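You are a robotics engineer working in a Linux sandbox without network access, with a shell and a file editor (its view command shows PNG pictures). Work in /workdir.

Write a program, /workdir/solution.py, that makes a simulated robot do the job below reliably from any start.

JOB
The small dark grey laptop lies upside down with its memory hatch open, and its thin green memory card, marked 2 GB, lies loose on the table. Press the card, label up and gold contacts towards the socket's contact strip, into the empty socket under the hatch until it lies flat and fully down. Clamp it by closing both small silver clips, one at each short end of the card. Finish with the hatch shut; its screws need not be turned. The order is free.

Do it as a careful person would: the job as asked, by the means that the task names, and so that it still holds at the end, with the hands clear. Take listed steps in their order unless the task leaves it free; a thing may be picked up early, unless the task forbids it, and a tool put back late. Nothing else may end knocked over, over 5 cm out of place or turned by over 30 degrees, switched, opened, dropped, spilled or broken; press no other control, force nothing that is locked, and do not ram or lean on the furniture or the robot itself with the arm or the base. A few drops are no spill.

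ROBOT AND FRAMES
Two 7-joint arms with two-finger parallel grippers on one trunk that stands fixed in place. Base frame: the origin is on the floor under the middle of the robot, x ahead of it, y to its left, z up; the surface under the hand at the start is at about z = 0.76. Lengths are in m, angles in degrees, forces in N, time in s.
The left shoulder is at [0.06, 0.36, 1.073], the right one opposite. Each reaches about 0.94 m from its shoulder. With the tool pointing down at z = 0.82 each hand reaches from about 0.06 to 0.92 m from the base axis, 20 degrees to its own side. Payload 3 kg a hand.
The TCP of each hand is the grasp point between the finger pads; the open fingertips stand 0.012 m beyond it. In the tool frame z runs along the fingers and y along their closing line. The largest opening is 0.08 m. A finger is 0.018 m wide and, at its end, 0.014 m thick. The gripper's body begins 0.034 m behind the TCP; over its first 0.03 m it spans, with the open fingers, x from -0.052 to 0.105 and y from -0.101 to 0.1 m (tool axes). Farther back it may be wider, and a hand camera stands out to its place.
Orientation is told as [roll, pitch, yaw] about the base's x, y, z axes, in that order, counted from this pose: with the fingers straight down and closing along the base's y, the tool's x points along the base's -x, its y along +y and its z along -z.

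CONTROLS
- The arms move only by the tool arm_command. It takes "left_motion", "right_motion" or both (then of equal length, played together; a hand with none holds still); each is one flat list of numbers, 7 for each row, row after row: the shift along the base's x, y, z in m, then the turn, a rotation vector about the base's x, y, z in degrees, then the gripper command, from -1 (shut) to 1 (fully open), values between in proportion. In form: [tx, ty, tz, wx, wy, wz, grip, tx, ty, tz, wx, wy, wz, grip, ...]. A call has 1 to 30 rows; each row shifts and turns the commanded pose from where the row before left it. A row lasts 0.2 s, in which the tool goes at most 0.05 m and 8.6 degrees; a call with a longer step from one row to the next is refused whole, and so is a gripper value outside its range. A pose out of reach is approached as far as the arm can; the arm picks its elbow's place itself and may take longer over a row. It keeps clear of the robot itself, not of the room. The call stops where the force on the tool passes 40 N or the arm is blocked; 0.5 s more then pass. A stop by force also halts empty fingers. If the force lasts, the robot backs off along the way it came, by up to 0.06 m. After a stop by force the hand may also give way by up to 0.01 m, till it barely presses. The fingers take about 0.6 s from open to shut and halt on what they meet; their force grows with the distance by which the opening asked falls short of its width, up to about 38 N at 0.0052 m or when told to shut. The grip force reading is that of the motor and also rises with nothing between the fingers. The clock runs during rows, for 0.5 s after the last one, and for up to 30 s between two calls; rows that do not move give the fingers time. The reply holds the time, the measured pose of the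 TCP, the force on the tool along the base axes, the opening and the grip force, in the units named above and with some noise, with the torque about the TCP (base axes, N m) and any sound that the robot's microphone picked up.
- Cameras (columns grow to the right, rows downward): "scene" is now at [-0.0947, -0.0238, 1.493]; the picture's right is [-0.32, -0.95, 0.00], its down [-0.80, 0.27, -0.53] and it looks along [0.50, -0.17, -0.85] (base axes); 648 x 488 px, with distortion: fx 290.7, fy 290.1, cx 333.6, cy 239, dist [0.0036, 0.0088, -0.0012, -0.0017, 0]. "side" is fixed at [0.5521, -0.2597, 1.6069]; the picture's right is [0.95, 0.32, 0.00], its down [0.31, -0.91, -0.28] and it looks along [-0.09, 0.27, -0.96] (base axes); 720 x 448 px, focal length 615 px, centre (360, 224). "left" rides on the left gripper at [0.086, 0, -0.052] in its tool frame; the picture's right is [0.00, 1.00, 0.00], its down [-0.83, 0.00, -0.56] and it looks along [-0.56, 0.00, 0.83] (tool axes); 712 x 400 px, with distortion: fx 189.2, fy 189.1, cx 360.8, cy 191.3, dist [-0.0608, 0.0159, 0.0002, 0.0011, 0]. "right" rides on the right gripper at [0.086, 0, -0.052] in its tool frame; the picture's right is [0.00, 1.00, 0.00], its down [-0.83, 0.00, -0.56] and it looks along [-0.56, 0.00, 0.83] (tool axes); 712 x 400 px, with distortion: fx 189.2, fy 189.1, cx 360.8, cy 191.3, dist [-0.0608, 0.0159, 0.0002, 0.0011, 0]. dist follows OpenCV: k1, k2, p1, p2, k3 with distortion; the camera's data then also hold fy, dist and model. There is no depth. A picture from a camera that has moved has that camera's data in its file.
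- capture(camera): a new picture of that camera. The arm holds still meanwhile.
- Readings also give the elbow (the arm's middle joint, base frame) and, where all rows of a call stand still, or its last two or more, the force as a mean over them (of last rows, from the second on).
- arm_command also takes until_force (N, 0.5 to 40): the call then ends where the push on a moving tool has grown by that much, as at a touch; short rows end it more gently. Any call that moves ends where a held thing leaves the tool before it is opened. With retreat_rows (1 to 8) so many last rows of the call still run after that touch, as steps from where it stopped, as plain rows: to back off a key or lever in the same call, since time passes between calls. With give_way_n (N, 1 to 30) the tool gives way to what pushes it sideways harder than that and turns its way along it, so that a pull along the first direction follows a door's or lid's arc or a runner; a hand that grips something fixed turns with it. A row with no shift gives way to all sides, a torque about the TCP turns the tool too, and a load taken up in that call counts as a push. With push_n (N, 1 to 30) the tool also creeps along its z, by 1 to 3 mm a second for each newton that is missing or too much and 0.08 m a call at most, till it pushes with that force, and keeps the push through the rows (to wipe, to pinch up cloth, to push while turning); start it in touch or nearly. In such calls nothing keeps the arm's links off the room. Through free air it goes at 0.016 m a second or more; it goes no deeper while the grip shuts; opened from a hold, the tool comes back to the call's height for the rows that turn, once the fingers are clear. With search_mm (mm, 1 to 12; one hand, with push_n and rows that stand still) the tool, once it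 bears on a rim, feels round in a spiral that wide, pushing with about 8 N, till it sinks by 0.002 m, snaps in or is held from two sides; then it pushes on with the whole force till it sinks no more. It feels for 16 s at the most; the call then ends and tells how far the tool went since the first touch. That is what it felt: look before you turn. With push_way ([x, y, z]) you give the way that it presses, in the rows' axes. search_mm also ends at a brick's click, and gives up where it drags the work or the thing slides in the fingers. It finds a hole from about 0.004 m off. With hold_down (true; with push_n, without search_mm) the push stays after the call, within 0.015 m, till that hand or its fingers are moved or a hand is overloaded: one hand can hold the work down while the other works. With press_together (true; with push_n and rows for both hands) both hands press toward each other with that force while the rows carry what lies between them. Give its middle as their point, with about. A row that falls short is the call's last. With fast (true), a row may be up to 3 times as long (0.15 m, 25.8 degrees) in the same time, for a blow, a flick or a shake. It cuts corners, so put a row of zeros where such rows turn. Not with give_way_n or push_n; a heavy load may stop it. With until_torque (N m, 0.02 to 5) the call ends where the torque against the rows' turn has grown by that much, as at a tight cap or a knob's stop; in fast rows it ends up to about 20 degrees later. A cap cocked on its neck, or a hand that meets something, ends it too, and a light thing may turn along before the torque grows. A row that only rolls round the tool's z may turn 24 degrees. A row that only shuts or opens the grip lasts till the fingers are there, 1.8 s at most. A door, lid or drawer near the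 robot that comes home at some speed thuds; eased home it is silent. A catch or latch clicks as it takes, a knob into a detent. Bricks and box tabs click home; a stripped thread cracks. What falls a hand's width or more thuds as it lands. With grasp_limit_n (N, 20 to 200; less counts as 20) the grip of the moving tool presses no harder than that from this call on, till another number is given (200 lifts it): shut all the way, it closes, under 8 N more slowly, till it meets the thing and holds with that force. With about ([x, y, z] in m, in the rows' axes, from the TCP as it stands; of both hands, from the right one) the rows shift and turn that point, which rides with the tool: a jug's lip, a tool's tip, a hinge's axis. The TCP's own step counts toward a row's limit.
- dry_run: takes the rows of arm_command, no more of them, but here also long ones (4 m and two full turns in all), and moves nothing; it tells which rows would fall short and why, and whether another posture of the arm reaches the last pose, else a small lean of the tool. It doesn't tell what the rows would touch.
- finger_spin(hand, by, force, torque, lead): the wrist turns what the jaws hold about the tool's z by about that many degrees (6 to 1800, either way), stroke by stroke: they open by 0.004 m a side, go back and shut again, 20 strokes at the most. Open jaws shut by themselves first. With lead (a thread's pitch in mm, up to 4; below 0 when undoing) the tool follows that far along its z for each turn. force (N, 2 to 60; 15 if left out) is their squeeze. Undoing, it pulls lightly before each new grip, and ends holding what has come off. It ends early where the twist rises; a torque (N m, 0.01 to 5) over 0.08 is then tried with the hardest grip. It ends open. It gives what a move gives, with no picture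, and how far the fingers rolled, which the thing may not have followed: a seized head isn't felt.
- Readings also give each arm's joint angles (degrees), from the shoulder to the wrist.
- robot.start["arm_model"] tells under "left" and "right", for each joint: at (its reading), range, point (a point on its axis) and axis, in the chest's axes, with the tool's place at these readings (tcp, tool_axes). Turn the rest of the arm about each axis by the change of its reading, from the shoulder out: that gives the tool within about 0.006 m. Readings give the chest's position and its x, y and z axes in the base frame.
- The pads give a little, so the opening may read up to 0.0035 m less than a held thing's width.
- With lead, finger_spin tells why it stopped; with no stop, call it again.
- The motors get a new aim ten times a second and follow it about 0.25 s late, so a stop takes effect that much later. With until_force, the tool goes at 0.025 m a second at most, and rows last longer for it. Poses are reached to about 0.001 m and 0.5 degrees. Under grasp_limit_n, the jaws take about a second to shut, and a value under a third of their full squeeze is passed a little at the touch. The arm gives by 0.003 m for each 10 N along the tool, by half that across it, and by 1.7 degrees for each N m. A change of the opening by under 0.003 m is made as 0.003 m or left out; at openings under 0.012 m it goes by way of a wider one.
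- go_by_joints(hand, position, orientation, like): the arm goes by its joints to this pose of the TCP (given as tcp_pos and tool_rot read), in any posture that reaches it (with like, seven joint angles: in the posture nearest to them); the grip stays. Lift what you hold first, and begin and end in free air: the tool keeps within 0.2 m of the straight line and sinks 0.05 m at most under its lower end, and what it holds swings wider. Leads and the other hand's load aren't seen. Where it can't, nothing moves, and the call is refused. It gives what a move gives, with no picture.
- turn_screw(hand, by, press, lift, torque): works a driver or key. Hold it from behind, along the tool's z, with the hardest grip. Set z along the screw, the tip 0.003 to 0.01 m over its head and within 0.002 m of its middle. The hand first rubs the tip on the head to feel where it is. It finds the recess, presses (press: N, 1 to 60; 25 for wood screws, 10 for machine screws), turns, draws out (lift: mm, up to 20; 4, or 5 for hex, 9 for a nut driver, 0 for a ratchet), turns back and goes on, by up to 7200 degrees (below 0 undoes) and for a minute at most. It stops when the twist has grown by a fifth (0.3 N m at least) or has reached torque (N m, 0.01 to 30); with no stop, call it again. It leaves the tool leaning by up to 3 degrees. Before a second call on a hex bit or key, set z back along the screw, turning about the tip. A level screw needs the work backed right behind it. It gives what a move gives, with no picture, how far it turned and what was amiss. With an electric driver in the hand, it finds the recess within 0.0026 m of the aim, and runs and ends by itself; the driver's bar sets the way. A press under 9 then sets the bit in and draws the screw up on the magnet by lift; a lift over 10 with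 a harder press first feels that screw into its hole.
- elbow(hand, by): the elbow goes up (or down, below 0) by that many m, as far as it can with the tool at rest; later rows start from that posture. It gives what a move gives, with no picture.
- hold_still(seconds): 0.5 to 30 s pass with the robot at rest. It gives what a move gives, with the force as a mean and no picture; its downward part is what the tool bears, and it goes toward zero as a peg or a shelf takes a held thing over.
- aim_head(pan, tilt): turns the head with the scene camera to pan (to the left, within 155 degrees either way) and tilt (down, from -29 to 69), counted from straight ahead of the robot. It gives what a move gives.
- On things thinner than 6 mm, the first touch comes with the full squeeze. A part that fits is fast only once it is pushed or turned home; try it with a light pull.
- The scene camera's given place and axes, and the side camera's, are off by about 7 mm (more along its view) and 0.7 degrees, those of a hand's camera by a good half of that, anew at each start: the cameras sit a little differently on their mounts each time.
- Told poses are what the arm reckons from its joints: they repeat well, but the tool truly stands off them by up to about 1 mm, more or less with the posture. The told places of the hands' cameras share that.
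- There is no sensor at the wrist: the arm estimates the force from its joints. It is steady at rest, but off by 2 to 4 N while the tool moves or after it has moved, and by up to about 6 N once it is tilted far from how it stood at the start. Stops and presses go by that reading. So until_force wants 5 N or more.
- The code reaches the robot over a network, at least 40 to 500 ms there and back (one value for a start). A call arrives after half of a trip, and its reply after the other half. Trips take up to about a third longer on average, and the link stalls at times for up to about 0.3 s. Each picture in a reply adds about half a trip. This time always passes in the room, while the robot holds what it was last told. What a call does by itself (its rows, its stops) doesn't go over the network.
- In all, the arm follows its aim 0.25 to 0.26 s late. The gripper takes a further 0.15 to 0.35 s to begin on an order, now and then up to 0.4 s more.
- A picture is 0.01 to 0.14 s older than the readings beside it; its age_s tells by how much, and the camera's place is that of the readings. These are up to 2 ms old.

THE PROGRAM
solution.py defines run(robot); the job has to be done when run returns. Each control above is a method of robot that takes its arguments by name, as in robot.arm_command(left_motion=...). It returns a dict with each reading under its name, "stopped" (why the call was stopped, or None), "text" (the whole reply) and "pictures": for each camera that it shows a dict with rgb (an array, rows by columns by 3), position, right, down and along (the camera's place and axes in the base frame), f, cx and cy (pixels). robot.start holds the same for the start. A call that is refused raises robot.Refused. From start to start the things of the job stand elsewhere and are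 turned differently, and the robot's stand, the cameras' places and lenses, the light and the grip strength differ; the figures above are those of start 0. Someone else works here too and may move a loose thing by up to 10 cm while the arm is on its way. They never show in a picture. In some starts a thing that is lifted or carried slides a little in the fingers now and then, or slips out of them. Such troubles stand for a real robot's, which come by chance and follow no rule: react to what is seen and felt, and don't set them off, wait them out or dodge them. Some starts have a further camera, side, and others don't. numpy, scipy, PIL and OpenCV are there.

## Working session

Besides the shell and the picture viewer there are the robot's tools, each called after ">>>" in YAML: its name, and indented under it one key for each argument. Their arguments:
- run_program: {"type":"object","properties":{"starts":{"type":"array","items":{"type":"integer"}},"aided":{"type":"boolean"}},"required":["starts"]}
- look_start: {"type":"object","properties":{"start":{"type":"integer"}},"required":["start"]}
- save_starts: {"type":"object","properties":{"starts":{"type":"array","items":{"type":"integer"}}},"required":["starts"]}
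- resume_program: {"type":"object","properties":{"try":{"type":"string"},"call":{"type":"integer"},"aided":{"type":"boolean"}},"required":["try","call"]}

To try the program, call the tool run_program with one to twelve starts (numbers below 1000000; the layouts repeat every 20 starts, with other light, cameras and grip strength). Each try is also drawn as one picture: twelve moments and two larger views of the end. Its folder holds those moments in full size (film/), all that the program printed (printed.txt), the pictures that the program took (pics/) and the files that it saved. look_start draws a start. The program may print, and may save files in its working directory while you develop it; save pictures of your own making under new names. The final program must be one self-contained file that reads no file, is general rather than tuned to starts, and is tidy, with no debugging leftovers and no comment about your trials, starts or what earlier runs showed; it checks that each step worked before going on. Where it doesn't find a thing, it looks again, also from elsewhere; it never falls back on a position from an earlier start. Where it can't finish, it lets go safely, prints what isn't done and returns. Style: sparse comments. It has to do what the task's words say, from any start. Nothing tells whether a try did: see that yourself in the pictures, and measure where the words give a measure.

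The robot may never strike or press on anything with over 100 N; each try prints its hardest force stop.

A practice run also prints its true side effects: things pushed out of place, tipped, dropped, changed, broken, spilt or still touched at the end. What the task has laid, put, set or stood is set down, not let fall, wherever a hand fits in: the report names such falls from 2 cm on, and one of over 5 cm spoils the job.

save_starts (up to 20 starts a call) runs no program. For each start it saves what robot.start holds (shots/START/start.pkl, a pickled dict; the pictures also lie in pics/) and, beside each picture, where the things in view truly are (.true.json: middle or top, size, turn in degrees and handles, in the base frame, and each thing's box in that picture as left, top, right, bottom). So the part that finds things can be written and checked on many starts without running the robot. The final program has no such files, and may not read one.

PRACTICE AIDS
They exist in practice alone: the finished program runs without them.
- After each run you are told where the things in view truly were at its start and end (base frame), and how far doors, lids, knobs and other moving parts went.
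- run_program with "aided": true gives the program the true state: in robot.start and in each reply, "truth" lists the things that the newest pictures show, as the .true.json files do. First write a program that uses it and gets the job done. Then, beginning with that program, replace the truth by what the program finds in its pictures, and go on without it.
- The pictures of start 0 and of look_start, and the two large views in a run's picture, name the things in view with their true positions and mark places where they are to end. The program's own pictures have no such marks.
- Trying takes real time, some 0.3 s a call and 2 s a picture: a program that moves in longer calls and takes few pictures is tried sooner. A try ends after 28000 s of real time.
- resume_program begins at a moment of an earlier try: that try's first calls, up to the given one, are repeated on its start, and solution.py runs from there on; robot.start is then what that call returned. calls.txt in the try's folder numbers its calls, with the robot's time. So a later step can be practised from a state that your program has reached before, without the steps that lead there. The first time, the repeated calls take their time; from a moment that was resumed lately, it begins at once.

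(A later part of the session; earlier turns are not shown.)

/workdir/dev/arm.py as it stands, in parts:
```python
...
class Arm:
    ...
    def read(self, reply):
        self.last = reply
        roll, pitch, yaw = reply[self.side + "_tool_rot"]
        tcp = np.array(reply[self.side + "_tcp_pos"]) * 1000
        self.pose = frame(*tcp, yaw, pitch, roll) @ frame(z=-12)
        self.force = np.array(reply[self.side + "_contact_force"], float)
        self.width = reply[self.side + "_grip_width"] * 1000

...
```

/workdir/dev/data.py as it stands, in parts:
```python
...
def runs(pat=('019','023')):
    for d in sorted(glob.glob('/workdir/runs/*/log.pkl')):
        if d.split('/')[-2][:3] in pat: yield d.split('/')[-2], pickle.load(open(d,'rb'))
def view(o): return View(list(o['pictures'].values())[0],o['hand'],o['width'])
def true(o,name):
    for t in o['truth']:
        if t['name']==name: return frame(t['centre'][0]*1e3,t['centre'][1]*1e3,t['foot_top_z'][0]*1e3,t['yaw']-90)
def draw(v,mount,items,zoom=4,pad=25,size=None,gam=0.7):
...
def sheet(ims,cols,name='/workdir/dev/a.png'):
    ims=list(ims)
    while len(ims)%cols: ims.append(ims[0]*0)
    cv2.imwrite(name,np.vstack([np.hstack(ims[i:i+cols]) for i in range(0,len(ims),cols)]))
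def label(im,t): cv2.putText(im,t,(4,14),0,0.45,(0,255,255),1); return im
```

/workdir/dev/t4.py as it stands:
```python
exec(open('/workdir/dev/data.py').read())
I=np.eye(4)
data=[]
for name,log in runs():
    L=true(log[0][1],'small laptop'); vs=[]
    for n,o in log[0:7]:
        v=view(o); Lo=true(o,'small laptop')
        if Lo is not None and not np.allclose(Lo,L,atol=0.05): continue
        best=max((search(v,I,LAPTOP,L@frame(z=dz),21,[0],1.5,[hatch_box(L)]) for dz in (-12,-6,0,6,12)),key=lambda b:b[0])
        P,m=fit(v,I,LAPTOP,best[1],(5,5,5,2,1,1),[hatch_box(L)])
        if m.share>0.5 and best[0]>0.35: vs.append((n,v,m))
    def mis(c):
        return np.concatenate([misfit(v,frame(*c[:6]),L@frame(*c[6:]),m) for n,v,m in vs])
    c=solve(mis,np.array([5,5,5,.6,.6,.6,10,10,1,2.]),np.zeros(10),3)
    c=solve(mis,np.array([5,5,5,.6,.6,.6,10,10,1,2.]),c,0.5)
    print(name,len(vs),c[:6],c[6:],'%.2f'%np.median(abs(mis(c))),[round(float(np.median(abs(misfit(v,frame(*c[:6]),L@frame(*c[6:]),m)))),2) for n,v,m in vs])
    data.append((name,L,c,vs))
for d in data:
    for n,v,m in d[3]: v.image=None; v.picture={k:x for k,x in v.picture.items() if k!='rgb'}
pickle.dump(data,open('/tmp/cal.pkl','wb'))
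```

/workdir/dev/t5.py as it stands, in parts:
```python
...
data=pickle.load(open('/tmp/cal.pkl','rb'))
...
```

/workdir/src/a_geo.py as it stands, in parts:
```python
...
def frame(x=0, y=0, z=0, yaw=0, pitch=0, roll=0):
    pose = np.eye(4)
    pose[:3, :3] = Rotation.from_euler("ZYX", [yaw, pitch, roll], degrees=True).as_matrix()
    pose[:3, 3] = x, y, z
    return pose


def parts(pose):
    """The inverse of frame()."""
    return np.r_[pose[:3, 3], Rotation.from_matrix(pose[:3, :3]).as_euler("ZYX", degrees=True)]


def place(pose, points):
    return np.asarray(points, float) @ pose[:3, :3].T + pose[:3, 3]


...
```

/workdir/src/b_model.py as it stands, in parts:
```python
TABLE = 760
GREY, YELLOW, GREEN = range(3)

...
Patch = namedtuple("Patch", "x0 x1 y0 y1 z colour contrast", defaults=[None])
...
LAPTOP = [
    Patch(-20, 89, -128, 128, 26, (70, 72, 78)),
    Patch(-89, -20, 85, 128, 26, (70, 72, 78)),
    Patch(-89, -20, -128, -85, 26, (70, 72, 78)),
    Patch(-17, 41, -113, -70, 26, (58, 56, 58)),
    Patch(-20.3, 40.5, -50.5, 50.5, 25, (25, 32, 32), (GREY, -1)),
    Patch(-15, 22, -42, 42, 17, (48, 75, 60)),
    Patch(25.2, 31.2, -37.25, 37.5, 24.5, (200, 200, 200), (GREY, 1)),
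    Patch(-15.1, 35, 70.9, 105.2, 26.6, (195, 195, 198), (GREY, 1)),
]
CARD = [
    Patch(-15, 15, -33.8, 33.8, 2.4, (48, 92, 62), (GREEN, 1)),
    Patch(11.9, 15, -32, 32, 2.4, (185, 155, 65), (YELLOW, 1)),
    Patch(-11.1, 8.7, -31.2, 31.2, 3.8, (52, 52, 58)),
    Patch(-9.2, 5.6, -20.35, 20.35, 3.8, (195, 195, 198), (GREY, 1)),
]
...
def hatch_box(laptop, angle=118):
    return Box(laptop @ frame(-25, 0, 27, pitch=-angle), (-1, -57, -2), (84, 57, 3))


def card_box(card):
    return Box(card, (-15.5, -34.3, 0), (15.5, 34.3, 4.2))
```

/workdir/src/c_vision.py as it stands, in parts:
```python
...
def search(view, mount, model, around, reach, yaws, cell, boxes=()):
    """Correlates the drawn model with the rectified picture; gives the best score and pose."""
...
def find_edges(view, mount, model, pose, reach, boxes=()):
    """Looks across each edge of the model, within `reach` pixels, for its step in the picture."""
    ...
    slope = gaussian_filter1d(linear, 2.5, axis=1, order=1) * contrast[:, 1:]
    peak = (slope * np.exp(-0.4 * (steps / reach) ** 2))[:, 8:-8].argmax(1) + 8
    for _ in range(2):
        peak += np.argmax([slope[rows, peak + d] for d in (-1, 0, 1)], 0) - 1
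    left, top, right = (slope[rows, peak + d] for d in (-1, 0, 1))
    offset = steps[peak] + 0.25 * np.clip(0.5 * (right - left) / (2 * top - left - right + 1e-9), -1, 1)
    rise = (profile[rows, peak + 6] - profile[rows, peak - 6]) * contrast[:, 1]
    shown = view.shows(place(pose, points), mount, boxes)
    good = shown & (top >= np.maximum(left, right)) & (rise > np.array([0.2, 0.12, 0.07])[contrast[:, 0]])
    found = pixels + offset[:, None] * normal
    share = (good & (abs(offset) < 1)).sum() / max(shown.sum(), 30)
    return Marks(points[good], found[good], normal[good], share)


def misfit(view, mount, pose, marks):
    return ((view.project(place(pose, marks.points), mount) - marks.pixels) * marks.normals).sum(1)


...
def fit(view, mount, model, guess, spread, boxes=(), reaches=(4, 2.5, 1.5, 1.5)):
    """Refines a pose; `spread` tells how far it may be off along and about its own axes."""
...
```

View /workdir/dev/a.png

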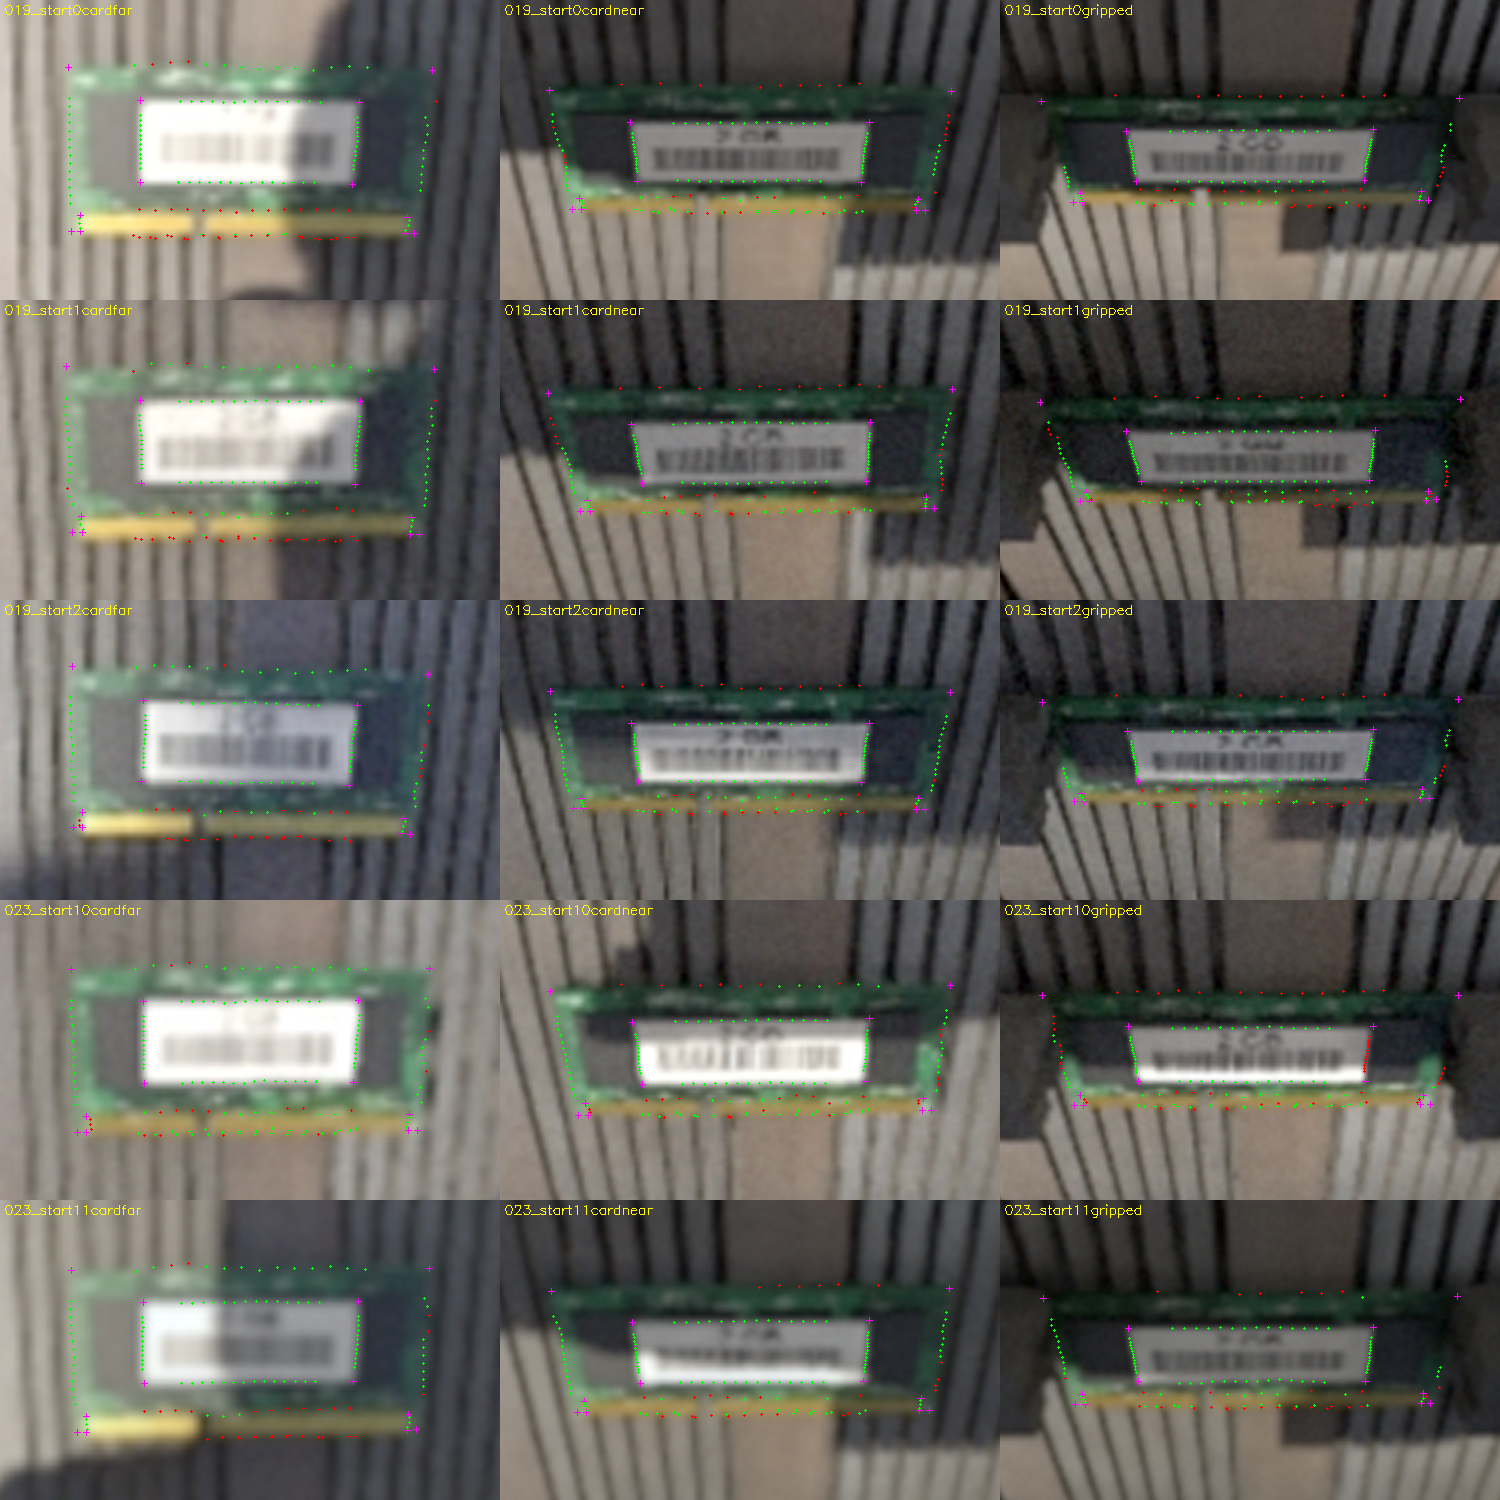

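```bash
cd /workdir && cat > dev/t7.py <<'EOF'
exec(open('/workdir/dev/data.py').read())
cal={d[0]:d for d in pickle.load(open('/tmp/cal.pkl','rb'))}
pat=[p for p in CARD if p.contrast]
def ids(pts):
    out=[]
    for q in pts:
        for k,p in enumerate(pat):
            if abs(q[2]-p.z)<1e-6 and p.x0-1e-6<=q[0]<=p.x1+1e-6 and p.y0-1e-6<=q[1]<=p.y1+1e-6:
                e=np.abs([q[0]-p.x0,q[0]-p.x1,q[1]-p.y0,q[1]-p.y1])
                if e.min()<1e-6: out.append((k,e.argmin())); break
    return np.array(out)
E={}
for name,log in runs():
    if name[-2:] in('16','19','t3'): continue
    M=frame(*cal[name][2][:6]); D=dict(log)
    for n in ('cardfar','cardnear','gripped'):
        o=D[n]; v=view(o); C=true(o,'memory module')
        s,P=search(v,M,CARD,C,10,[0],1.0)
        P,m=fit(v,M,CARD,P,(3,3,0.3,5,0,0))
        for k,p in enumerate(pat):
            m=find_edges(v,M,[p],P,1.5); e=misfit(v,M,P,m)
            for j,(ax,val) in enumerate(((0,p.x0),(0,p.x1),(1,p.y0),(1,p.y1))):
                sel=abs(m.points[:,ax]-val)<1e-6
                if sel.sum()>1: E.setdefault((k,j,n),[]).append(np.median(e[sel]))
for k in range(3):
    for j in range(4):
        print(k,j,*['%s %5.2f±%.2f (%d)'%(n,np.mean(E[k,j,n]),np.std(E[k,j,n]),len(E[k,j,n])) for n in ('cardfar','cardnear','gripped') if (k,j,n) in E])
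EOF
python3 dev/t7.py
cat > dev/t8.py <<'EOF'
exec(open('/workdir/dev/data.py').read())
cal={d[0]:d for d in pickle.load(open('/tmp/cal.pkl','rb'))}
ims=[]
for name,log in runs():
    if name[-2:] in('16','19','t3'): continue
    M=frame(*cal[name][2][:6]); D=dict(log); L=cal[name][1]@frame(*cal[name][2][6:])
    o=D['gripped']; v=view(o); 
    P,m=fit(v,M,CARD,o['hand']@frame(8,0,-0.4),(3,3,0.3,1,0,0)); H=inv(o['hand'])@P
    print(name,parts(H))
    for n in ('lifted','carried','hover1','hover2','hover3'):
        o=D[n]; v=view(o)
        P,m=fit(v,M,CARD,o['hand']@H,(2,0.3,1.5,0.3,5,0.3))
        t=[t for t in o['truth'] if t['name']=='memory module'][0]
        Lt=true(o,'small laptop')
        s='   %-8s %s %.2f  tilt err %.1f  centre err %s'%(n,parts(inv(o['hand']@H)@P),m.share,parts(P)[4]-t['tilt'],place(P,[0,0,1.9])-np.array(t['centre'])*1e3)
        if n!='lifted':
            Q,mq=fit(v,M,LAPTOP,L,(1.5,1.5,0.3,0.5,0,0),[hatch_box(L),card_box(P)])
            s+='  L %s %.2f %d rel err %s'%(parts(inv(L)@Q)[:4],mq.share,len(mq.points),place(inv(Q)@P,[0,0,1.9])-place(inv(Lt),np.array(t['centre'])*1e3))
            if n!='carried' and len(ims)<15: ims.append(label(draw(v,M,[(CARD,P,m),(LAPTOP,Q,mq)],size=(600,300),gam=0.55),name+n))
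        if n in('carried','hover1','hover2'): print(s)
sheet(ims,3)
EOF
python3 dev/t8.py
```

```text
0 0 cardfar  0.13±0.12 (12) cardnear  1.16±0.27 (12) gripped  1.60±0.33 (12)
0 1 cardfar  0.86±0.47 (12) cardnear  0.15±0.12 (12) gripped  0.13±0.25 (12)
0 2 cardfar  0.33±0.22 (12) cardnear  0.15±0.16 (12) gripped  0.06±0.28 (12)
0 3 cardfar  0.24±0.18 (12) cardnear  0.11±0.21 (12) gripped  0.77±0.76 (12)
1 0 cardfar  0.72±0.25 (12) cardnear  0.58±0.13 (12) gripped  0.62±0.14 (12)
1 1 cardfar  1.02±0.33 (12) cardnear  0.54±0.08 (12) gripped  0.45±0.21 (12)
1 2 cardfar -0.07±0.37 (12) cardnear -0.28±0.16 (12) gripped -0.00±0.25 (12)
1 3 cardfar  0.04±0.19 (12) cardnear -0.19±0.42 (11) gripped  0.07±0.48 (12)
2 0 cardfar -0.09±0.08 (12) cardnear -0.05±0.23 (12) gripped -0.15±0.30 (12)
2 1 cardfar -0.20±0.19 (12) cardnear  0.01±0.17 (12) gripped -0.03±0.11 (12)
2 2 cardfar -0.12±0.27 (12) cardnear -0.17±0.24 (12) gripped -0.04±0.11 (12)
2 3 cardfar  0.05±0.19 (12) cardnear -0.09±0.18 (12) gripped -0.25±0.51 (12)
019_start0 [ 7.91 -0.29 -0.57  0.43 -0.    0.  ]
   carried  [ 0.63  0.34 -1.97 -0.08  4.01  0.18] 0.77  tilt err 0.8  centre err [ 0.77 -0.28 -1.31]  L [-0.09  0.16  0.07 -0.04] 0.89 134 rel err [ 0.54  0.18 -1.3 ]
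   hover1   [-0.75  0.01 -1.35 -0.1  -2.11  0.15] 0.69  tilt err -6.0  centre err [ 0.13 -0.45 -0.19]  L [-0.09 -0.16  0.14  0.06] 0.82 60 rel err [-0.1   0.3  -0.24]
   hover2   [-0.27  0.11 -1.27 -0.19 -2.81  0.11] 0.68  tilt err -6.7  centre err [ 0.27 -0.64  0.29]  L [ 0.27 -0.02  0.14  0.11] 0.84 81 rel err [-0.33 -0.02  0.24]
019_start1 [ 9.54  0.08 -0.41  0.14 -0.    0.  ]
   carried  [ 0.4   0.29 -0.07 -0.07 -0.08  0.11] 0.77  tilt err -0.1  centre err [ 1.34 -0.98 -0.28]  L [-0.03  0.26 -0.01 -0.08] 0.89 135 rel err [ 0.43 -0.63 -0.76]
   hover1   [-0.25  0.05  0.7  -0.05 -4.13  0.1 ] 0.66  tilt err -4.2  centre err [ 1.07 -0.82  0.44]  L [-0.11  0.13  0.15 -0.15] 0.84 65 rel err [ 0.24 -0.35 -0.19]
   hover2   [-0.39  0.35 -0.01 -0.05  0.12  0.1 ] 0.79  tilt err 0.0  centre err [ 1.28 -0.71  0.21]  L [-0.25  0.35  0.08  0.  ] 0.85 88 rel err [ 0.58 -0.52 -0.36]
019_start2 [ 8.39 -0.09 -0.44  0.29 -0.   -0.  ]
   carried  [-0.28  0.28 -0.22 -0.02 -1.8  -0.03] 0.80  tilt err -1.9  centre err [-0.14 -0.63 -0.54]  L [ 0.04  0.09  0.04 -0.01] 0.91 136 rel err [-0.07 -0.74 -0.89]
   hover1   [-0.28 -0.   -0.15 -0.07 -4.19  0.08] 0.68  tilt err -4.4  centre err [ 0.15  0.09 -0.45]  L [ 0.14 -0.17  0.14  0.  ] 0.75 63 rel err [ 0.11  0.24 -0.9 ]
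   hover2   [ 0.15  0.01  0.2  -0.01  0.39 -0.02] 0.75  tilt err 0.2  centre err [ 0.43 -0.59  0.03]  L [ 0.25 -0.09  0.06 -0.04] 0.85 84 rel err [ 0.28 -0.51 -0.33]
023_start10 [ 7.4   0.22 -0.69 -0.18  0.    0.  ]
   carried  [ 0.66 -0.11 -2.06  0.01  3.11  0.05] 0.86  tilt err 0.0  centre err [ 0.59 -0.46 -1.99]  L [-0.06 -0.19  0.12  0.03] 0.85 129 rel err [ 0.4   0.24 -0.71]
   hover1   [-0.02 -0.24 -1.48  0.08 -2.14  0.01] 0.67  tilt err -5.3  centre err [ 0.49 -0.09 -1.3 ]  L [0.26 0.07 0.22 0.  ] 0.77 57 rel err [-0.03  0.36 -0.12]
   hover2   [ 0.62 -0.49 -1.61  0.1  -3.62  0.04] 0.68  tilt err -6.7  centre err [ 0.84 -0.54 -0.78]  L [ 0.67 -0.02  0.07  0.2 ] 0.92 98 rel err [-0.09 -0.01  0.56]
023_start11 [ 8.9   0.4  -0.39  0.   -0.    0.  ]
   carried  [ 0.19  0.25 -0.75  0.01  0.3   0.07] 0.79  tilt err 0.4  centre err [0.28 0.49 0.26]  L [-0.28  0.14  0.01  0.04] 0.91 136 rel err [ 0.52 -0.59 -0.83]
   hover1   [-0.47 -0.07  0.12  0.05 -4.71 -0.02] 0.69  tilt err -4.8  centre err [-0.46  1.18  0.7 ]  L [-0.24  0.26  0.03 -0.06] 0.81 60 rel err [-0.26  0.03 -0.4 ]
   hover2   [-0.84 -0.15  0.39  0.09 -4.34 -0.01] 0.75  tilt err -4.3  centre err [-0.1   0.99  1.2 ]  L [0.11 0.09 0.12 0.24] 0.82 76 rel err [-0.25  0.01  0.  ]
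023_start13 [ 8.96  0.56 -0.65  0.13  0.    0.  ]
   carried  [ 0.39 -0.55 -0.19  0.   -1.76 -0.03] 0.85  tilt err -1.5  centre err [ 0.93 -0.68 -1.76]  L [ 0.07 -0.22  0.06 -0.07] 0.92 138 rel err [ 0.4  -0.05 -0.93]
   hover1   [-0.24 -0.35 -1.24 -0.02 -1.59  0.12] 0.74  tilt err -5.5  centre err [-0.14  0.05 -0.93]  L [-0.49 -0.18  0.2  -0.3 ] 0.88 67 rel err [-0.11  0.7  -0.23]
   hover2   [ 0.38 -0.22 -1.58 -0.06 -1.68  0.09] 0.68  tilt err -5.6  centre err [-0.22  0.09 -1.31]  L [-0.02  0.06 -0.29 -0.17] 0.83 79 rel err [-0.66  0.45 -0.12]
023_start14 [ 8.54 -0.02 -0.15 -0.08 -0.    0.  ]
   carried  [ 0.19  0.41 -0.33  0.08  0.07 -0.06] 0.83  tilt err -0.1  centre err [ 0.79 -0.02 -0.67]  L [0.12 0.99 0.03 0.41] 0.89 135 rel err [ 0.67 -0.89 -1.37]
   hover1   [ 0.15  0.12 -0.14 -0.07  0.24  0.07] 0.71  tilt err 0.0  centre err [ 0.84 -0.61 -0.18]  L [ 0.44 -0.16  0.04  0.11] 0.89 70 rel err [ 0.41 -0.15 -0.89]
   hover2   [-0.11  0.07  0.05  0.01 -6.84  0.09] 0.69  tilt err -7.0  centre err [-0.04  0.14 -0.21]  L [0.38 0.32 0.01 0.1 ] 0.83 77 rel err [-0.41  0.15 -0.89]
023_start4 [ 8.8  -0.48 -0.3   0.19  0.   -0.  ]
   carried  [ 0.11  0.31 -1.24 -0.03  1.52 -0.04] 0.86  tilt err -0.5  centre err [ 0.01  0.23 -0.24]  L [ 0.02 -0.1   0.16 -0.05] 0.93 139 rel err [ 0.08  0.41 -0.39]
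   hover1   [ 0.01  0.13 -1.04 -0.02  2.86  0.1 ] 0.66  tilt err 0.9  centre err [ 0.64 -0.45 -1.23]  L [ 0.2   0.08 -0.26 -0.15] 0.82 58 rel err [ 0.52 -0.44 -0.97]
   hover2   [-0.49  0.26 -0.9   0.08 -0.98  0.12] 0.71  tilt err -3.0  centre err [-0.27 -0.22 -0.44]  L [ 0.44 -0.24 -0.05  0.12] 0.87 86 rel err [-0.63  0.05 -0.38]
023_start5 [ 8.82 -0.54 -0.09 -0.27 -0.   -0.  ]
   carried  [-0.15  0.35  0.38 -0.06  0.52  0.1 ] 0.74  tilt err 1.2  centre err [ 0.3  -0.8  -0.14]  L [ 0.12  0.16  0.15 -0.11] 0.85 129 rel err [ 0.05 -0.88 -0.69]
   hover1   [-1.47  0.01  0.65 -0.06 -5.53  0.08] 0.72  tilt err -4.9  centre err [-0.36 -0.53  0.74]  L [ 0.12 -0.12  0.3   0.05] 0.82 62 rel err [-0.62 -0.4   0.04]
   hover2   [-0.19  0.1   0.23 -0.01 -0.17  0.02] 0.67  tilt err 0.4  centre err [ 0.3  -0.75  0.16]  L [ 0.27 -0.16  0.28  0.15] 0.89 81 rel err [-0.12 -0.57 -0.52]
023_start6 [ 8.6  -0.36 -0.31  0.12 -0.   -0.  ]
   carried  [ 0.13  0.29 -0.31  0.04  0.15  0.02] 0.88  tilt err -0.1  centre err [ 0.03 -0.66  0.41]  L [0.22 0.08 0.1  0.1 ] 0.91 136 rel err [-0.13 -0.4  -0.09]
   hover1   [ 0.68 -0.05 -0.05 -0.05 -1.7   0.13] 0.69  tilt err -1.9  centre err [-0.12 -0.6   0.34]  L [ 0.33 -0.2  -0.08  0.29] 0.99 72 rel err [-0.39 -0.12  0.01]
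   hover2   [ 0.07  0.12  0.07  0.06 -0.83  0.1 ] 0.75  tilt err -1.0  centre err [-0.29 -0.64  0.08]  L [ 0.44 -0.01  0.27  0.38] 0.82 74 rel err [-0.67 -0.31 -0.59]
023_start8 [ 8.05  0.46 -0.12  0.18 -0.   -0.  ]
   carried  [ 0.15 -0.05 -0.03  0.05 -0.14  0.06] 0.77  tilt err -0.1  centre err [0.09 0.36 0.05]  L [-0.12 -0.03  0.14  0.02] 0.91 136 rel err [ 0.43  0.01 -0.46]
   hover1   [-1.05 -0.26  0.44  0.02 -4.55 -0.02] 0.75  tilt err -4.7  centre err [-0.61  0.34  0.45]  L [ 0.34 -0.07  0.39  0.18] 0.77 58 rel err [-0.74  0.03 -0.32]
   hover2   [-1.2  -0.27  0.26 -0.06 -4.5  -0.03] 0.74  tilt err -4.6  centre err [-0.62  0.23  1.05]  L [0.21 0.12 0.18 0.22] 0.89 78 rel err [-0.62 -0.19  0.49]
023_start9 [ 9.15  0.57  0.3   0.06 -0.   -0.  ]
   carried  [-0.71  0.27  0.13 -0.05 -0.81  0.1 ] 0.87  tilt err -0.8  centre err [0.93 0.4  0.09]  L [0.07 0.17 0.12 0.08] 0.91 136 rel err [ 0.39 -0.19 -0.57]
   hover1   [-1.25  0.2   0.66 -0.05 -1.78  0.06] 0.83  tilt err -1.8  centre err [1.34 0.32 0.21]  L [0.2  0.45 0.3  0.01] 0.80 63 rel err [ 0.67 -0.56 -0.63]
   hover2   [-0.77  0.31  0.66  0.03 -3.67  0.  ] 0.73  tilt err -3.7  centre err [1.12 1.34 0.63]  L [0.86 0.64 0.29 0.33] 0.84 77 rel err [-0.21  0.21 -0.2 ]
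```

View /workdir/dev/a.png

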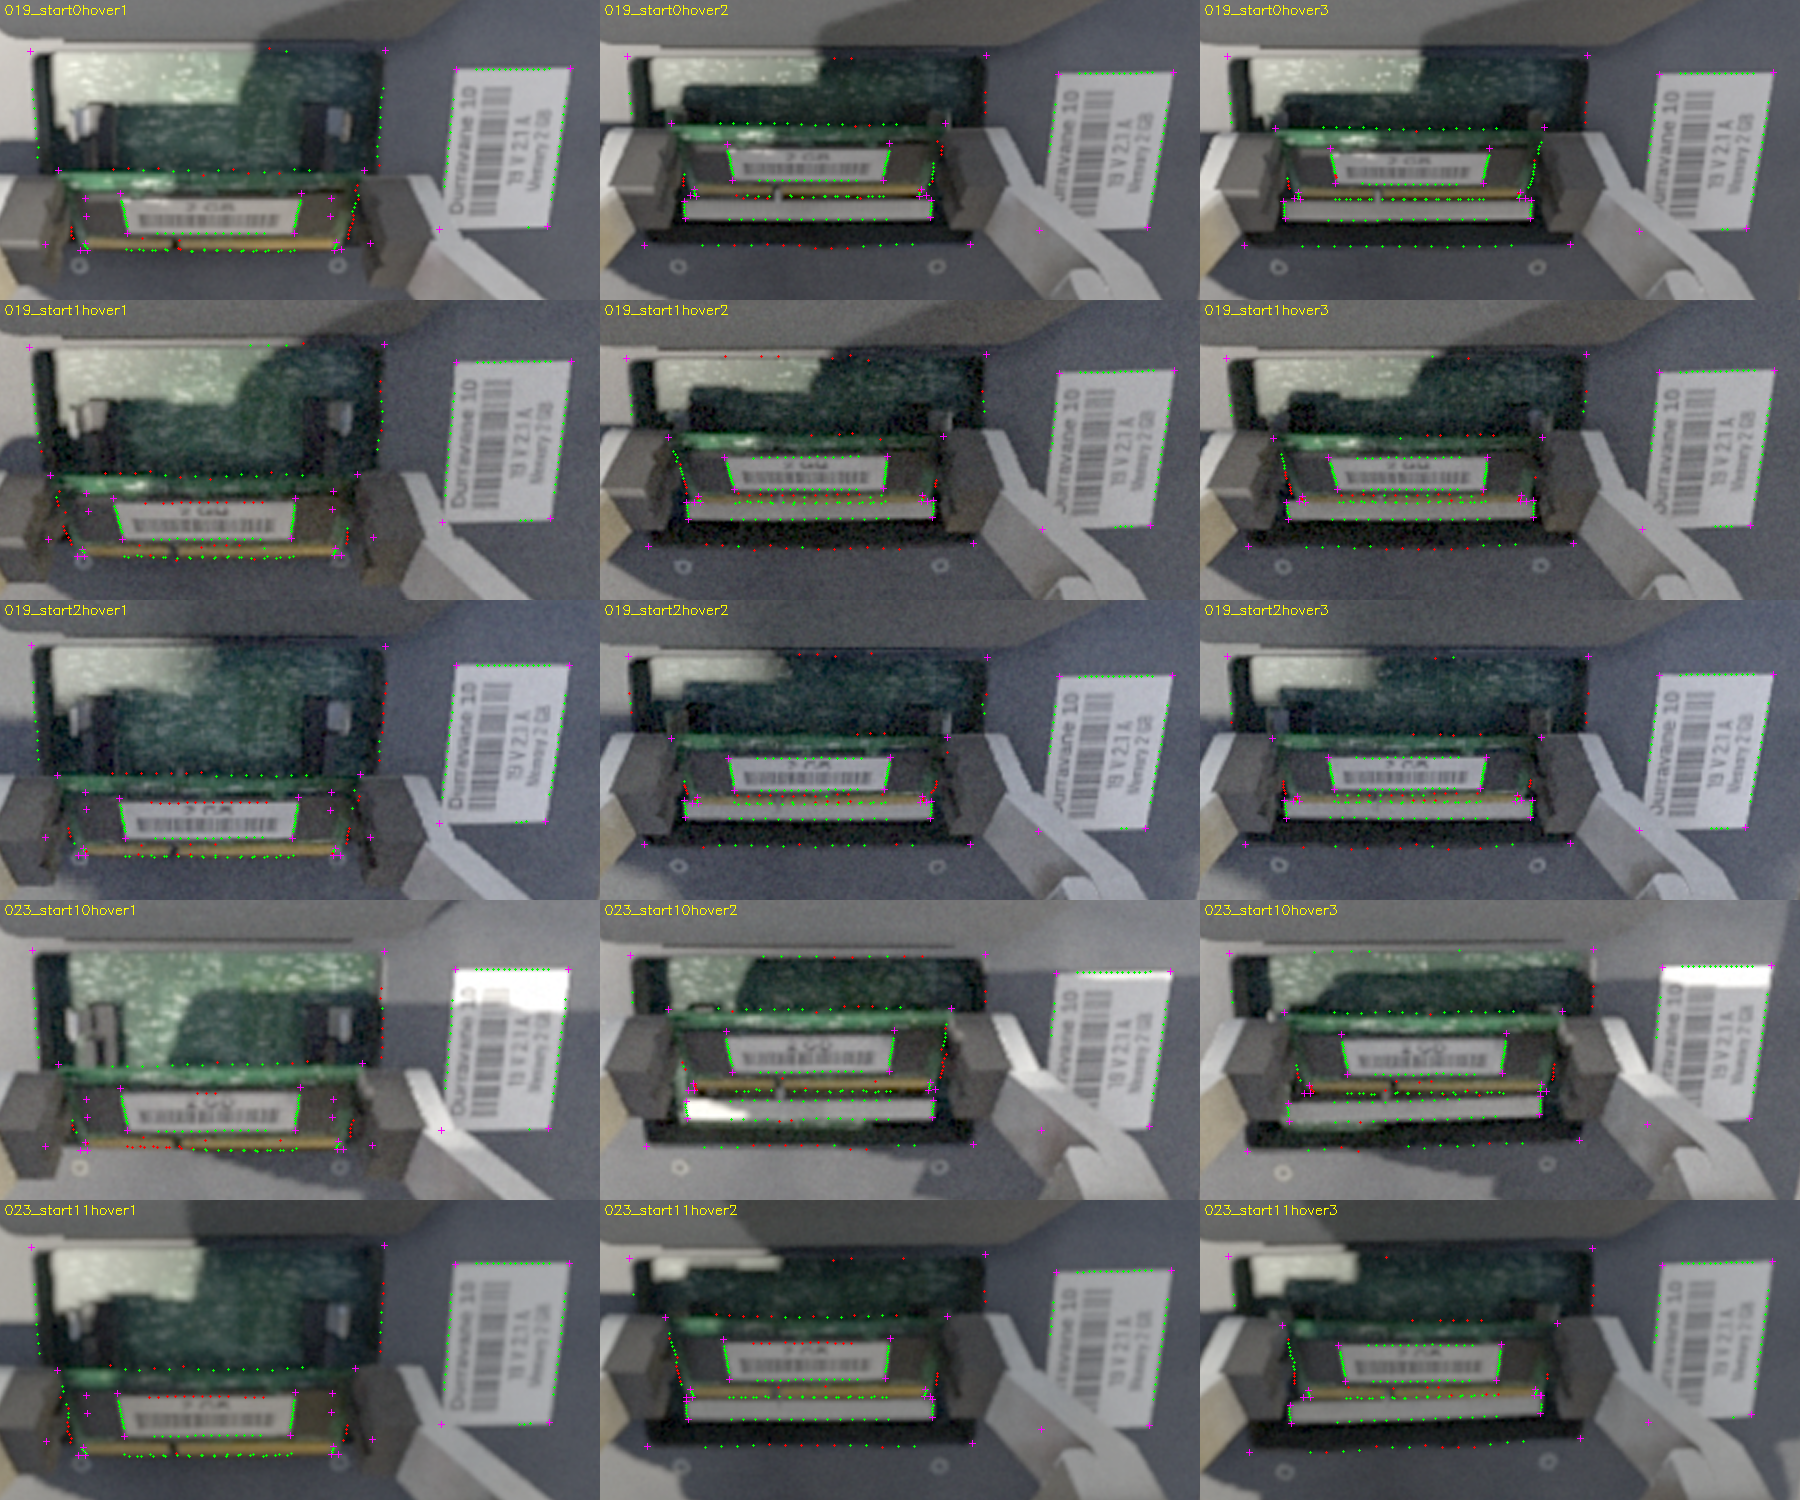

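```bash
cd /workdir && cat > dev/t9.py <<'EOF'
exec(open('/workdir/dev/data.py').read())
for name,log in runs():
    D=dict(log); s=name
    for n in ('gripped','lifted','carried','hover1','hover2','hover3','low'):
        if n not in D: continue
        o=D[n]; t=[t for t in o['truth'] if t['name']=='memory module']
        if not t: continue
        t=t[0]
        s+=' | %s %.1f w%.1f'%(place(inv(o['hand']),np.array(t['centre'])*1e3)[[0,2]].round(1),t['tilt']-parts(o['hand'])[4],o['width'])
    print(s)
EOF
python3 dev/t9.py; ls runs/023_start10; cat runs/023_start10/verbose.txt | cut -c1-200 | sed -n 20,50p
```

```text
019_start0 | [7.5 1.6] 0.0 w66.6 | [7.4 1.3] 0.0 w66.6 | [7.4 0.2] 3.2 w66.6 | [6.9 0.1] 3.9 w66.6 | [ 7.4 -0.3] 3.9 w66.6 | [7.6 0.3] 3.9 w66.6 | [7.6 0.4] 3.9 w66.6
019_start1 | [8.  1.6] -0.2 w66.8 | [7.9 1.3] -0.2 w66.8 | [8.6 1.1] 0.0 w66.8 | [8.4 1.3] 0.1 w66.8 | [8.1 0.8] 0.1 w66.8 | [8.3 1.2] 0.1 w66.8 | [8.1 1.2] 0.1 w66.8
019_start2 | [7.8 1.6] -0.1 w66.7 | [8.  1.2] -0.1 w66.7 | [7.9 1.8] 0.1 w66.7 | [7.6 1.7] 0.2 w66.7 | [8.2 1.5] 0.2 w66.7 | [7.7 1.8] 0.2 w66.7 | [7.4 1.1] 0.2 w66.7
023_start10 | [7.4 1.5] 0.0 w66.7 | [7.4 1. ] 0.0 w66.7 | [6.8 0.7] 3.1 w66.7 | [6.3 0.7] 3.2 w66.7 | [ 6.8 -0.1] 3.1 w66.7 | [6.9 0.7] 3.2 w66.7 | [6.5 0.6] 3.2 w66.7
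023_start11 | [8.8 1.2] -0.1 w66.8 | [8.4 1.3] -0.1 w66.8 | [9.  0.4] -0.1 w66.8 | [9.  1.2] 0.1 w66.8 | [8.5 0.9] -0.0 w66.8 | [8.5 0.9] -0.1 w66.8 | [8.9 1. ] -0.0 w66.8
023_start13 | [8.7 2.3] 0.1 w66.6 | [8.5 1.7] 0.1 w66.6 | [7.7 2.3] -0.3 w66.6 | [8.4 0.9] 3.9 w66.6 | [8.9 0.9] 3.9 w66.6 | [8.6 0.9] 3.7 w66.6 | [8.3 1.1] 3.8 w66.6
023_start14 | [7.9 1.6] -0.2 w66.7 | [8.  1.5] -0.2 w66.7 | [7.7 1.7] 0.2 w66.7 | [7.9 1.4] 0.2 w66.7 | [8.1 2. ] 0.2 w66.7 | [8.2 1.7] 0.2 w66.7 | [8.2 1.4] -0.7 w66.7
023_start16 | [-46.9 -53.6] -22.9 w0.0 | [-40.6 -67.3] -22.9 w0.0 | [ -72.2 -241.9] -35.1 w0.0
023_start19 | [-32.7 -76.8] -17.8 w0.0 | [-28.  -90.2] -17.8 w0.0 | [ -79.1 -250.2] -31.2 w0.0
023_start3 | [ 25.2 -13.9] 2.4 w0.0 | [ 24.9 -28.6] 2.4 w0.0 | [ -95.6 -191.6] -22.4 w0.0
023_start4 | [8.1 1.9] 0.0 w66.7 | [8.1 1.9] 0.0 w66.7 | [8.9 0.6] 2.0 w66.7 | [7.8 1.4] 2.0 w66.7 | [8.3 1.2] 2.0 w66.7 | [8.5 0.5] 3.0 w66.7 | [7.8 0.9] 2.1 w66.7
023_start5 | [8.2 1.6] -0.2 w66.6 | [8.2 1.3] -0.2 w66.6 | [8.4 2.2] -0.7 w66.6 | [7.8 1.9] -0.6 w66.6 | [8.4 1.8] -0.6 w66.6 | [8.  1.5] 0.2 w66.6 | [8.5 1.9] -0.6 w66.6
023_start6 | [8.4 1.3] -0.2 w66.7 | [8.5 1.1] -0.2 w66.7 | [8.9 0.9] 0.2 w66.7 | [9.5 1.3] 0.2 w66.7 | [8.9 1.7] 0.2 w66.7 | [9.1 1. ] 0.1 w66.7 | [8.7 0.9] 0.3 w66.7
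023_start8 | [7.9 1.9] 0.0 w66.6 | [8.  1.1] 0.0 w66.6 | [8.1 1.7] 0.0 w66.6 | [7.6 2.1] 0.1 w66.6 | [7.7 1.4] 0.1 w66.6 | [7.  1.8] 0.0 w66.6 | [7.6 1.4] 0.1 w66.6
023_start9 | [7.8 2. ] -0.1 w66.8 | [7.8 2.2] -0.1 w66.8 | [7.6 1.9] -0.0 w66.8 | [6.7 2.1] -0.0 w66.8 | [7.5 1.8] -0.0 w66.8 | [7.5 2.5] -0.1 w66.8 | [7.6 2. ] -0.1 w66.8
calls.txt
film
film.png
log.pkl
pics
printed.txt
solution.py
verbose.txt
   >> stops so far: 1, the hardest at 116 N
   >> stops so far: 1, the hardest at 116 N | stopped in row 11 (right hand): touch
touch t 35.1 [-167.4    49.72    0.5 ] [ 0.1  0.  -0.1] F [-0.9 -0.8 -0.4] w 80.0
   >> stops so far: 1, the hardest at 116 N
up t 36.5 [-167.4    49.72    0.5 ] [ 0.1  0.  -0.1] F [-0.8 -0.8 -0.5] w 80.0
   >> stops so far: 1, the hardest at 116 N
   >> stops so far: 1, the hardest at 116 N
gripped t 41.6 [-167.4    49.72    0.5 ] [ 0.1  0.  -0.1] F [-0.9 -0.4 -1.1] w 66.7
        small laptop [0.57, 0.05, 0.773] y90.0 t0 | hatch 118.3 | module [0.41, 0.1, 0.762] y90.0 t0
   >> stops so far: 1, the hardest at 116 N
lifted t 44.1 [-167.4    50.02   16.  ] [ 0.1  0.  -0.1] F [ 0.  -0.2 -0.5] w 66.7
        small laptop [0.57, 0.05, 0.773] y90.0 t0 | hatch 118.3 | module [0.41, 0.101, 0.777] y90.0 t0
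   >> stops so far: 1, the hardest at 116 N
   >> stops so far: 1, the hardest at 116 N
carried t 48.8 [ 20.55   0.39 125.22] [ 0.1 24.9  0.3] F [-1.  -0.7 -1.3] w 66.7
        small laptop [0.57, 0.05, 0.773] y90.0 t0 | right clip 65.0 | hatch 118.3 | module [0.597, 0.051, 0.883] y90.0 t28
   >> stops so far: 1, the hardest at 116 N
hover1 t 51.1 [ 7.97  0.89 55.01] [ 0.1 24.8  0.3] F [-0.6 -1.3 -1.2] w 66.7
        small laptop [0.57, 0.05, 0.773] y90.0 t0 | left clip 65.0 | right clip 65.0 | hatch 118.3 | module [0.584, 0.051, 0.813] y90.0 t28
   >> stops so far: 1, the hardest at 116 N
hover2 t 53.9 [-5.15  0.69 42.92] [ 0.1 24.9  0.3] F [-0.6 -0.6 -1. ] w 66.7
        small laptop [0.57, 0.05, 0.773] y90.0 t0 | hatch 118.3 | module [0.571, 0.051, 0.8] y90.0 t28
   >> stops so far: 1, the hardest at 116 N
hover3 t 56.1 [-1.54  1.84 38.22] [ 3.3 24.8  1.7] F [ 0.6 -0.4 -1.4] w 66.7
        small laptop [0.57, 0.05, 0.773] y90.0 t0 | hatch 118.3 | module [0.575, 0.053, 0.796] y90.0 t28
   >> stops so far: 1, the hardest at 116 N
dipped t 59.5 [-1.24  2.12 33.22] [ 3.2 24.8  1.7] F [-0.3 -0.4 -0.5] w 66.7
   >> stops so far: 1, the hardest at 116 N
side t 61.7 [-1.24 -1.16 33.52] [ 3.3 24.8  1.7] F [ 0.8  0.7 -1. ] w 66.7
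   >> stops so far: 1, the hardest at 116 N
level t 63.9 [-1.15 -0.81 31.02] [ 0.1 24.9  0.3] F [ 0.  -0.1 -1.6] w 66.7
```

```bash
cd /workdir && python3 - <<'EOF'
s=open('src/b_model.py').read()
s=s.replace("Patch(-15, 15, -33.8, 33.8, 2.4, (48, 92, 62), (GREEN, 1))","Patch(-15, 15, -33.8, 33.8, 2.4, (48, 92, 62))")
s=s.replace("GREY, YELLOW, GREEN = range(3)","GREY, YELLOW = 0, 1")
s=s.replace("Patch(-20.3, 40.5, -50.5, 50.5, 25,","Patch(-20.4, 40.6, -50.6, 50.6, 25,")
s=s.replace("Patch(25.2, 31.2, -37.25, 37.5, 24.5,","Patch(25.4, 31.05, -37.1, 37.3, 24.5,")
s=s.replace("Patch(-15.1, 35, 70.9, 105.2, 26.6,","Patch(-15, 34.9, 71.1, 105.05, 26.6,")
open('src/b_model.py','w').write(s)
s=open('src/c_vision.py').read()
s=s.replace("""np.array([0.2, 0.12, 0.07])[contrast[:, 0]])
    found = pixels + offset[:, None] * normal
""","""np.array([0.2, 0.12])[contrast[:, 0]])
    offset += np.array([0.3, 0.6])[contrast[:, 0]] * contrast[:, 1]  # blur widens what is bright
    found = pixels + offset[:, None] * normal
""")
open('src/c_vision.py','w').write(s)
EOF
python3 dev/t4.py >/dev/null; python3 dev/t5.py | head -3
cat > dev/t7.py <<'EOF'
exec(open('/workdir/dev/data.py').read())
cal={d[0]:d for d in pickle.load(open('/tmp/cal.pkl','rb'))}
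pat=[p for p in CARD if p.contrast]
obs=[]
for name,log in runs():
    if name[-2:] in('16','19','t3'): continue
    M=frame(*cal[name][2][:6]); D=dict(log)
    for n in ('cardfar','cardnear','gripped','lifted','carried','hover1','hover2','up','pressed','clipped','top2'):
        o=D[n]; v=view(o); t=[t for t in o['truth'] if t['name']=='memory module']
        if not t: continue
        t=t[0]; C=frame(*np.array(t['centre'])*1e3,0,t['tilt'])@frame(z=-1.9)
        if n in('up',) and t['tilt']>0: continue
        P,m=fit(v,M,CARD,C,(1.5,1.5,0.3,1,0,0))
        if m.share<0.6: print(name,n,'share',m.share); continue
        id=np.array([(k,np.abs([q[0]-p.x0,q[0]-p.x1,q[1]-p.y0,q[1]-p.y1]).argmin()) for q in m.points for k,p in enumerate(pat) if abs(q[2]-p.z)<1e-6])
        obs.append((name,n,v,M,C,m,id,parts(inv(C)@P)))
sp=np.array([.6,.6,.5,.7,.3,.2])
def one(ob,c,g):
    name,n,v,M,C,m,id,_=ob
    pts=m.points.copy(); G=g.reshape(len(pat),6)
    pts[np.arange(len(pts)),id[:,1]//2]+=G[id[:,0],id[:,1]]; pts[:,2]+=G[id[:,0],4]
    return misfit(v,M,C@frame(*c),m._replace(points=pts))-G[id[:,0],5]
N=len(obs)
def res(x):
    g=x[6*N:]; r=[]
    for i,ob in enumerate(obs):
        c=x[6*i:6*i+6]; e=one(ob,c,g)/0.4
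        r+=[0.5*np.sign(e)*np.sqrt(np.log1p(e*e)),c/sp]
    return np.concatenate(r+[g/1])
from scipy.sparse import lil_matrix
from scipy.optimize._numdiff import approx_derivative, group_columns
x0=np.r_[np.concatenate([ob[-1] for ob in obs]),np.zeros(12)]
sz=[len(ob[5].points)+6 for ob in obs]
S=lil_matrix((sum(sz)+12,len(x0)),dtype=int); k=0
for i,s in enumerate(sz): S[k:k+s,6*i:6*i+6]=1; k+=s
S[:,6*N:]=1; S=S.tocsr(); gr=group_columns(S)
r=least_squares(res,x0,jac=lambda x: approx_derivative(res,x,method='2-point',abs_step=1e-5,sparsity=(S,gr)).toarray(),max_nfev=12)
print(r.x[6*N:].reshape(-1,6))
for n in ('cardfar','cardnear','gripped','lifted','carried','hover1','hover2','up','pressed','clipped','top2'):
    c=np.array([r.x[6*i:6*i+6] for i,ob in enumerate(obs) if ob[1]==n])
    if len(c): print(n,len(c),c.mean(0),c.std(0))
EOF
time python3 dev/t7.py
```

```text
[[ 0.03 -0.06  0.05 -0.08 -0.15  0.35]
 [-0.   -0.01  0.06  0.02  0.04  0.05]
 [ 0.07 -0.05  0.04 -0.03  0.04  0.08]]
019_start1 pressed share 0.43023255813953487
019_start1 clipped share 0.313953488372093
019_start1 top2 share 0.3953488372093023
[[ 0.46  0.42  0.44 -0.17 -0.05  0.08]
 [ 0.49 -0.31  0.37 -0.3   0.34  0.01]]
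cardfar 12 [-0.15  0.09 -0.11  0.01  0.01 -0.01] [0.38 0.55 0.11 0.12 0.01 0.01]
cardnear 12 [-0.1   0.15 -0.22  0.04 -0.01 -0.  ] [0.25 0.56 0.33 0.08 0.06 0.01]
gripped 12 [-0.05  0.15 -0.14 -0.07 -0.    0.01] [0.24 0.6  0.41 0.13 0.09 0.02]
lifted 12 [ 0.06  0.06 -0.02  0.02  0.03 -0.01] [0.28 0.58 0.41 0.14 0.08 0.02]
carried 12 [-0.05 -0.26 -0.13  0.07  0.14  0.  ] [0.34 0.46 0.43 0.17 0.08 0.03]
hover1 12 [ 0.08 -0.15 -0.01  0.03 -0.04  0.01] [0.41 0.5  0.42 0.12 0.1  0.02]
hover2 12 [-0.04 -0.14  0.11  0.03 -0.04  0.  ] [0.4  0.65 0.42 0.2  0.11 0.02]
up 11 [-0.04 -0.01 -0.   -0.05 -0.03 -0.  ] [0.36 0.58 0.35 0.24 0.06 0.01]
pressed 11 [ 0.18 -0.02  0.17 -0.08 -0.05 -0.  ] [0.22 0.42 0.44 0.21 0.08 0.01]
clipped 11 [ 0.11  0.05  0.12 -0.09 -0.04  0.  ] [0.32 0.4  0.37 0.14 0.05 0.01]
top2 11 [0.05 0.09 0.27 0.03 0.02 0.01] [0.3  0.53 0.43 0.17 0.03 0.01]
real	0m16.313s
user	0m24.642s
sys	0m1.289s
```

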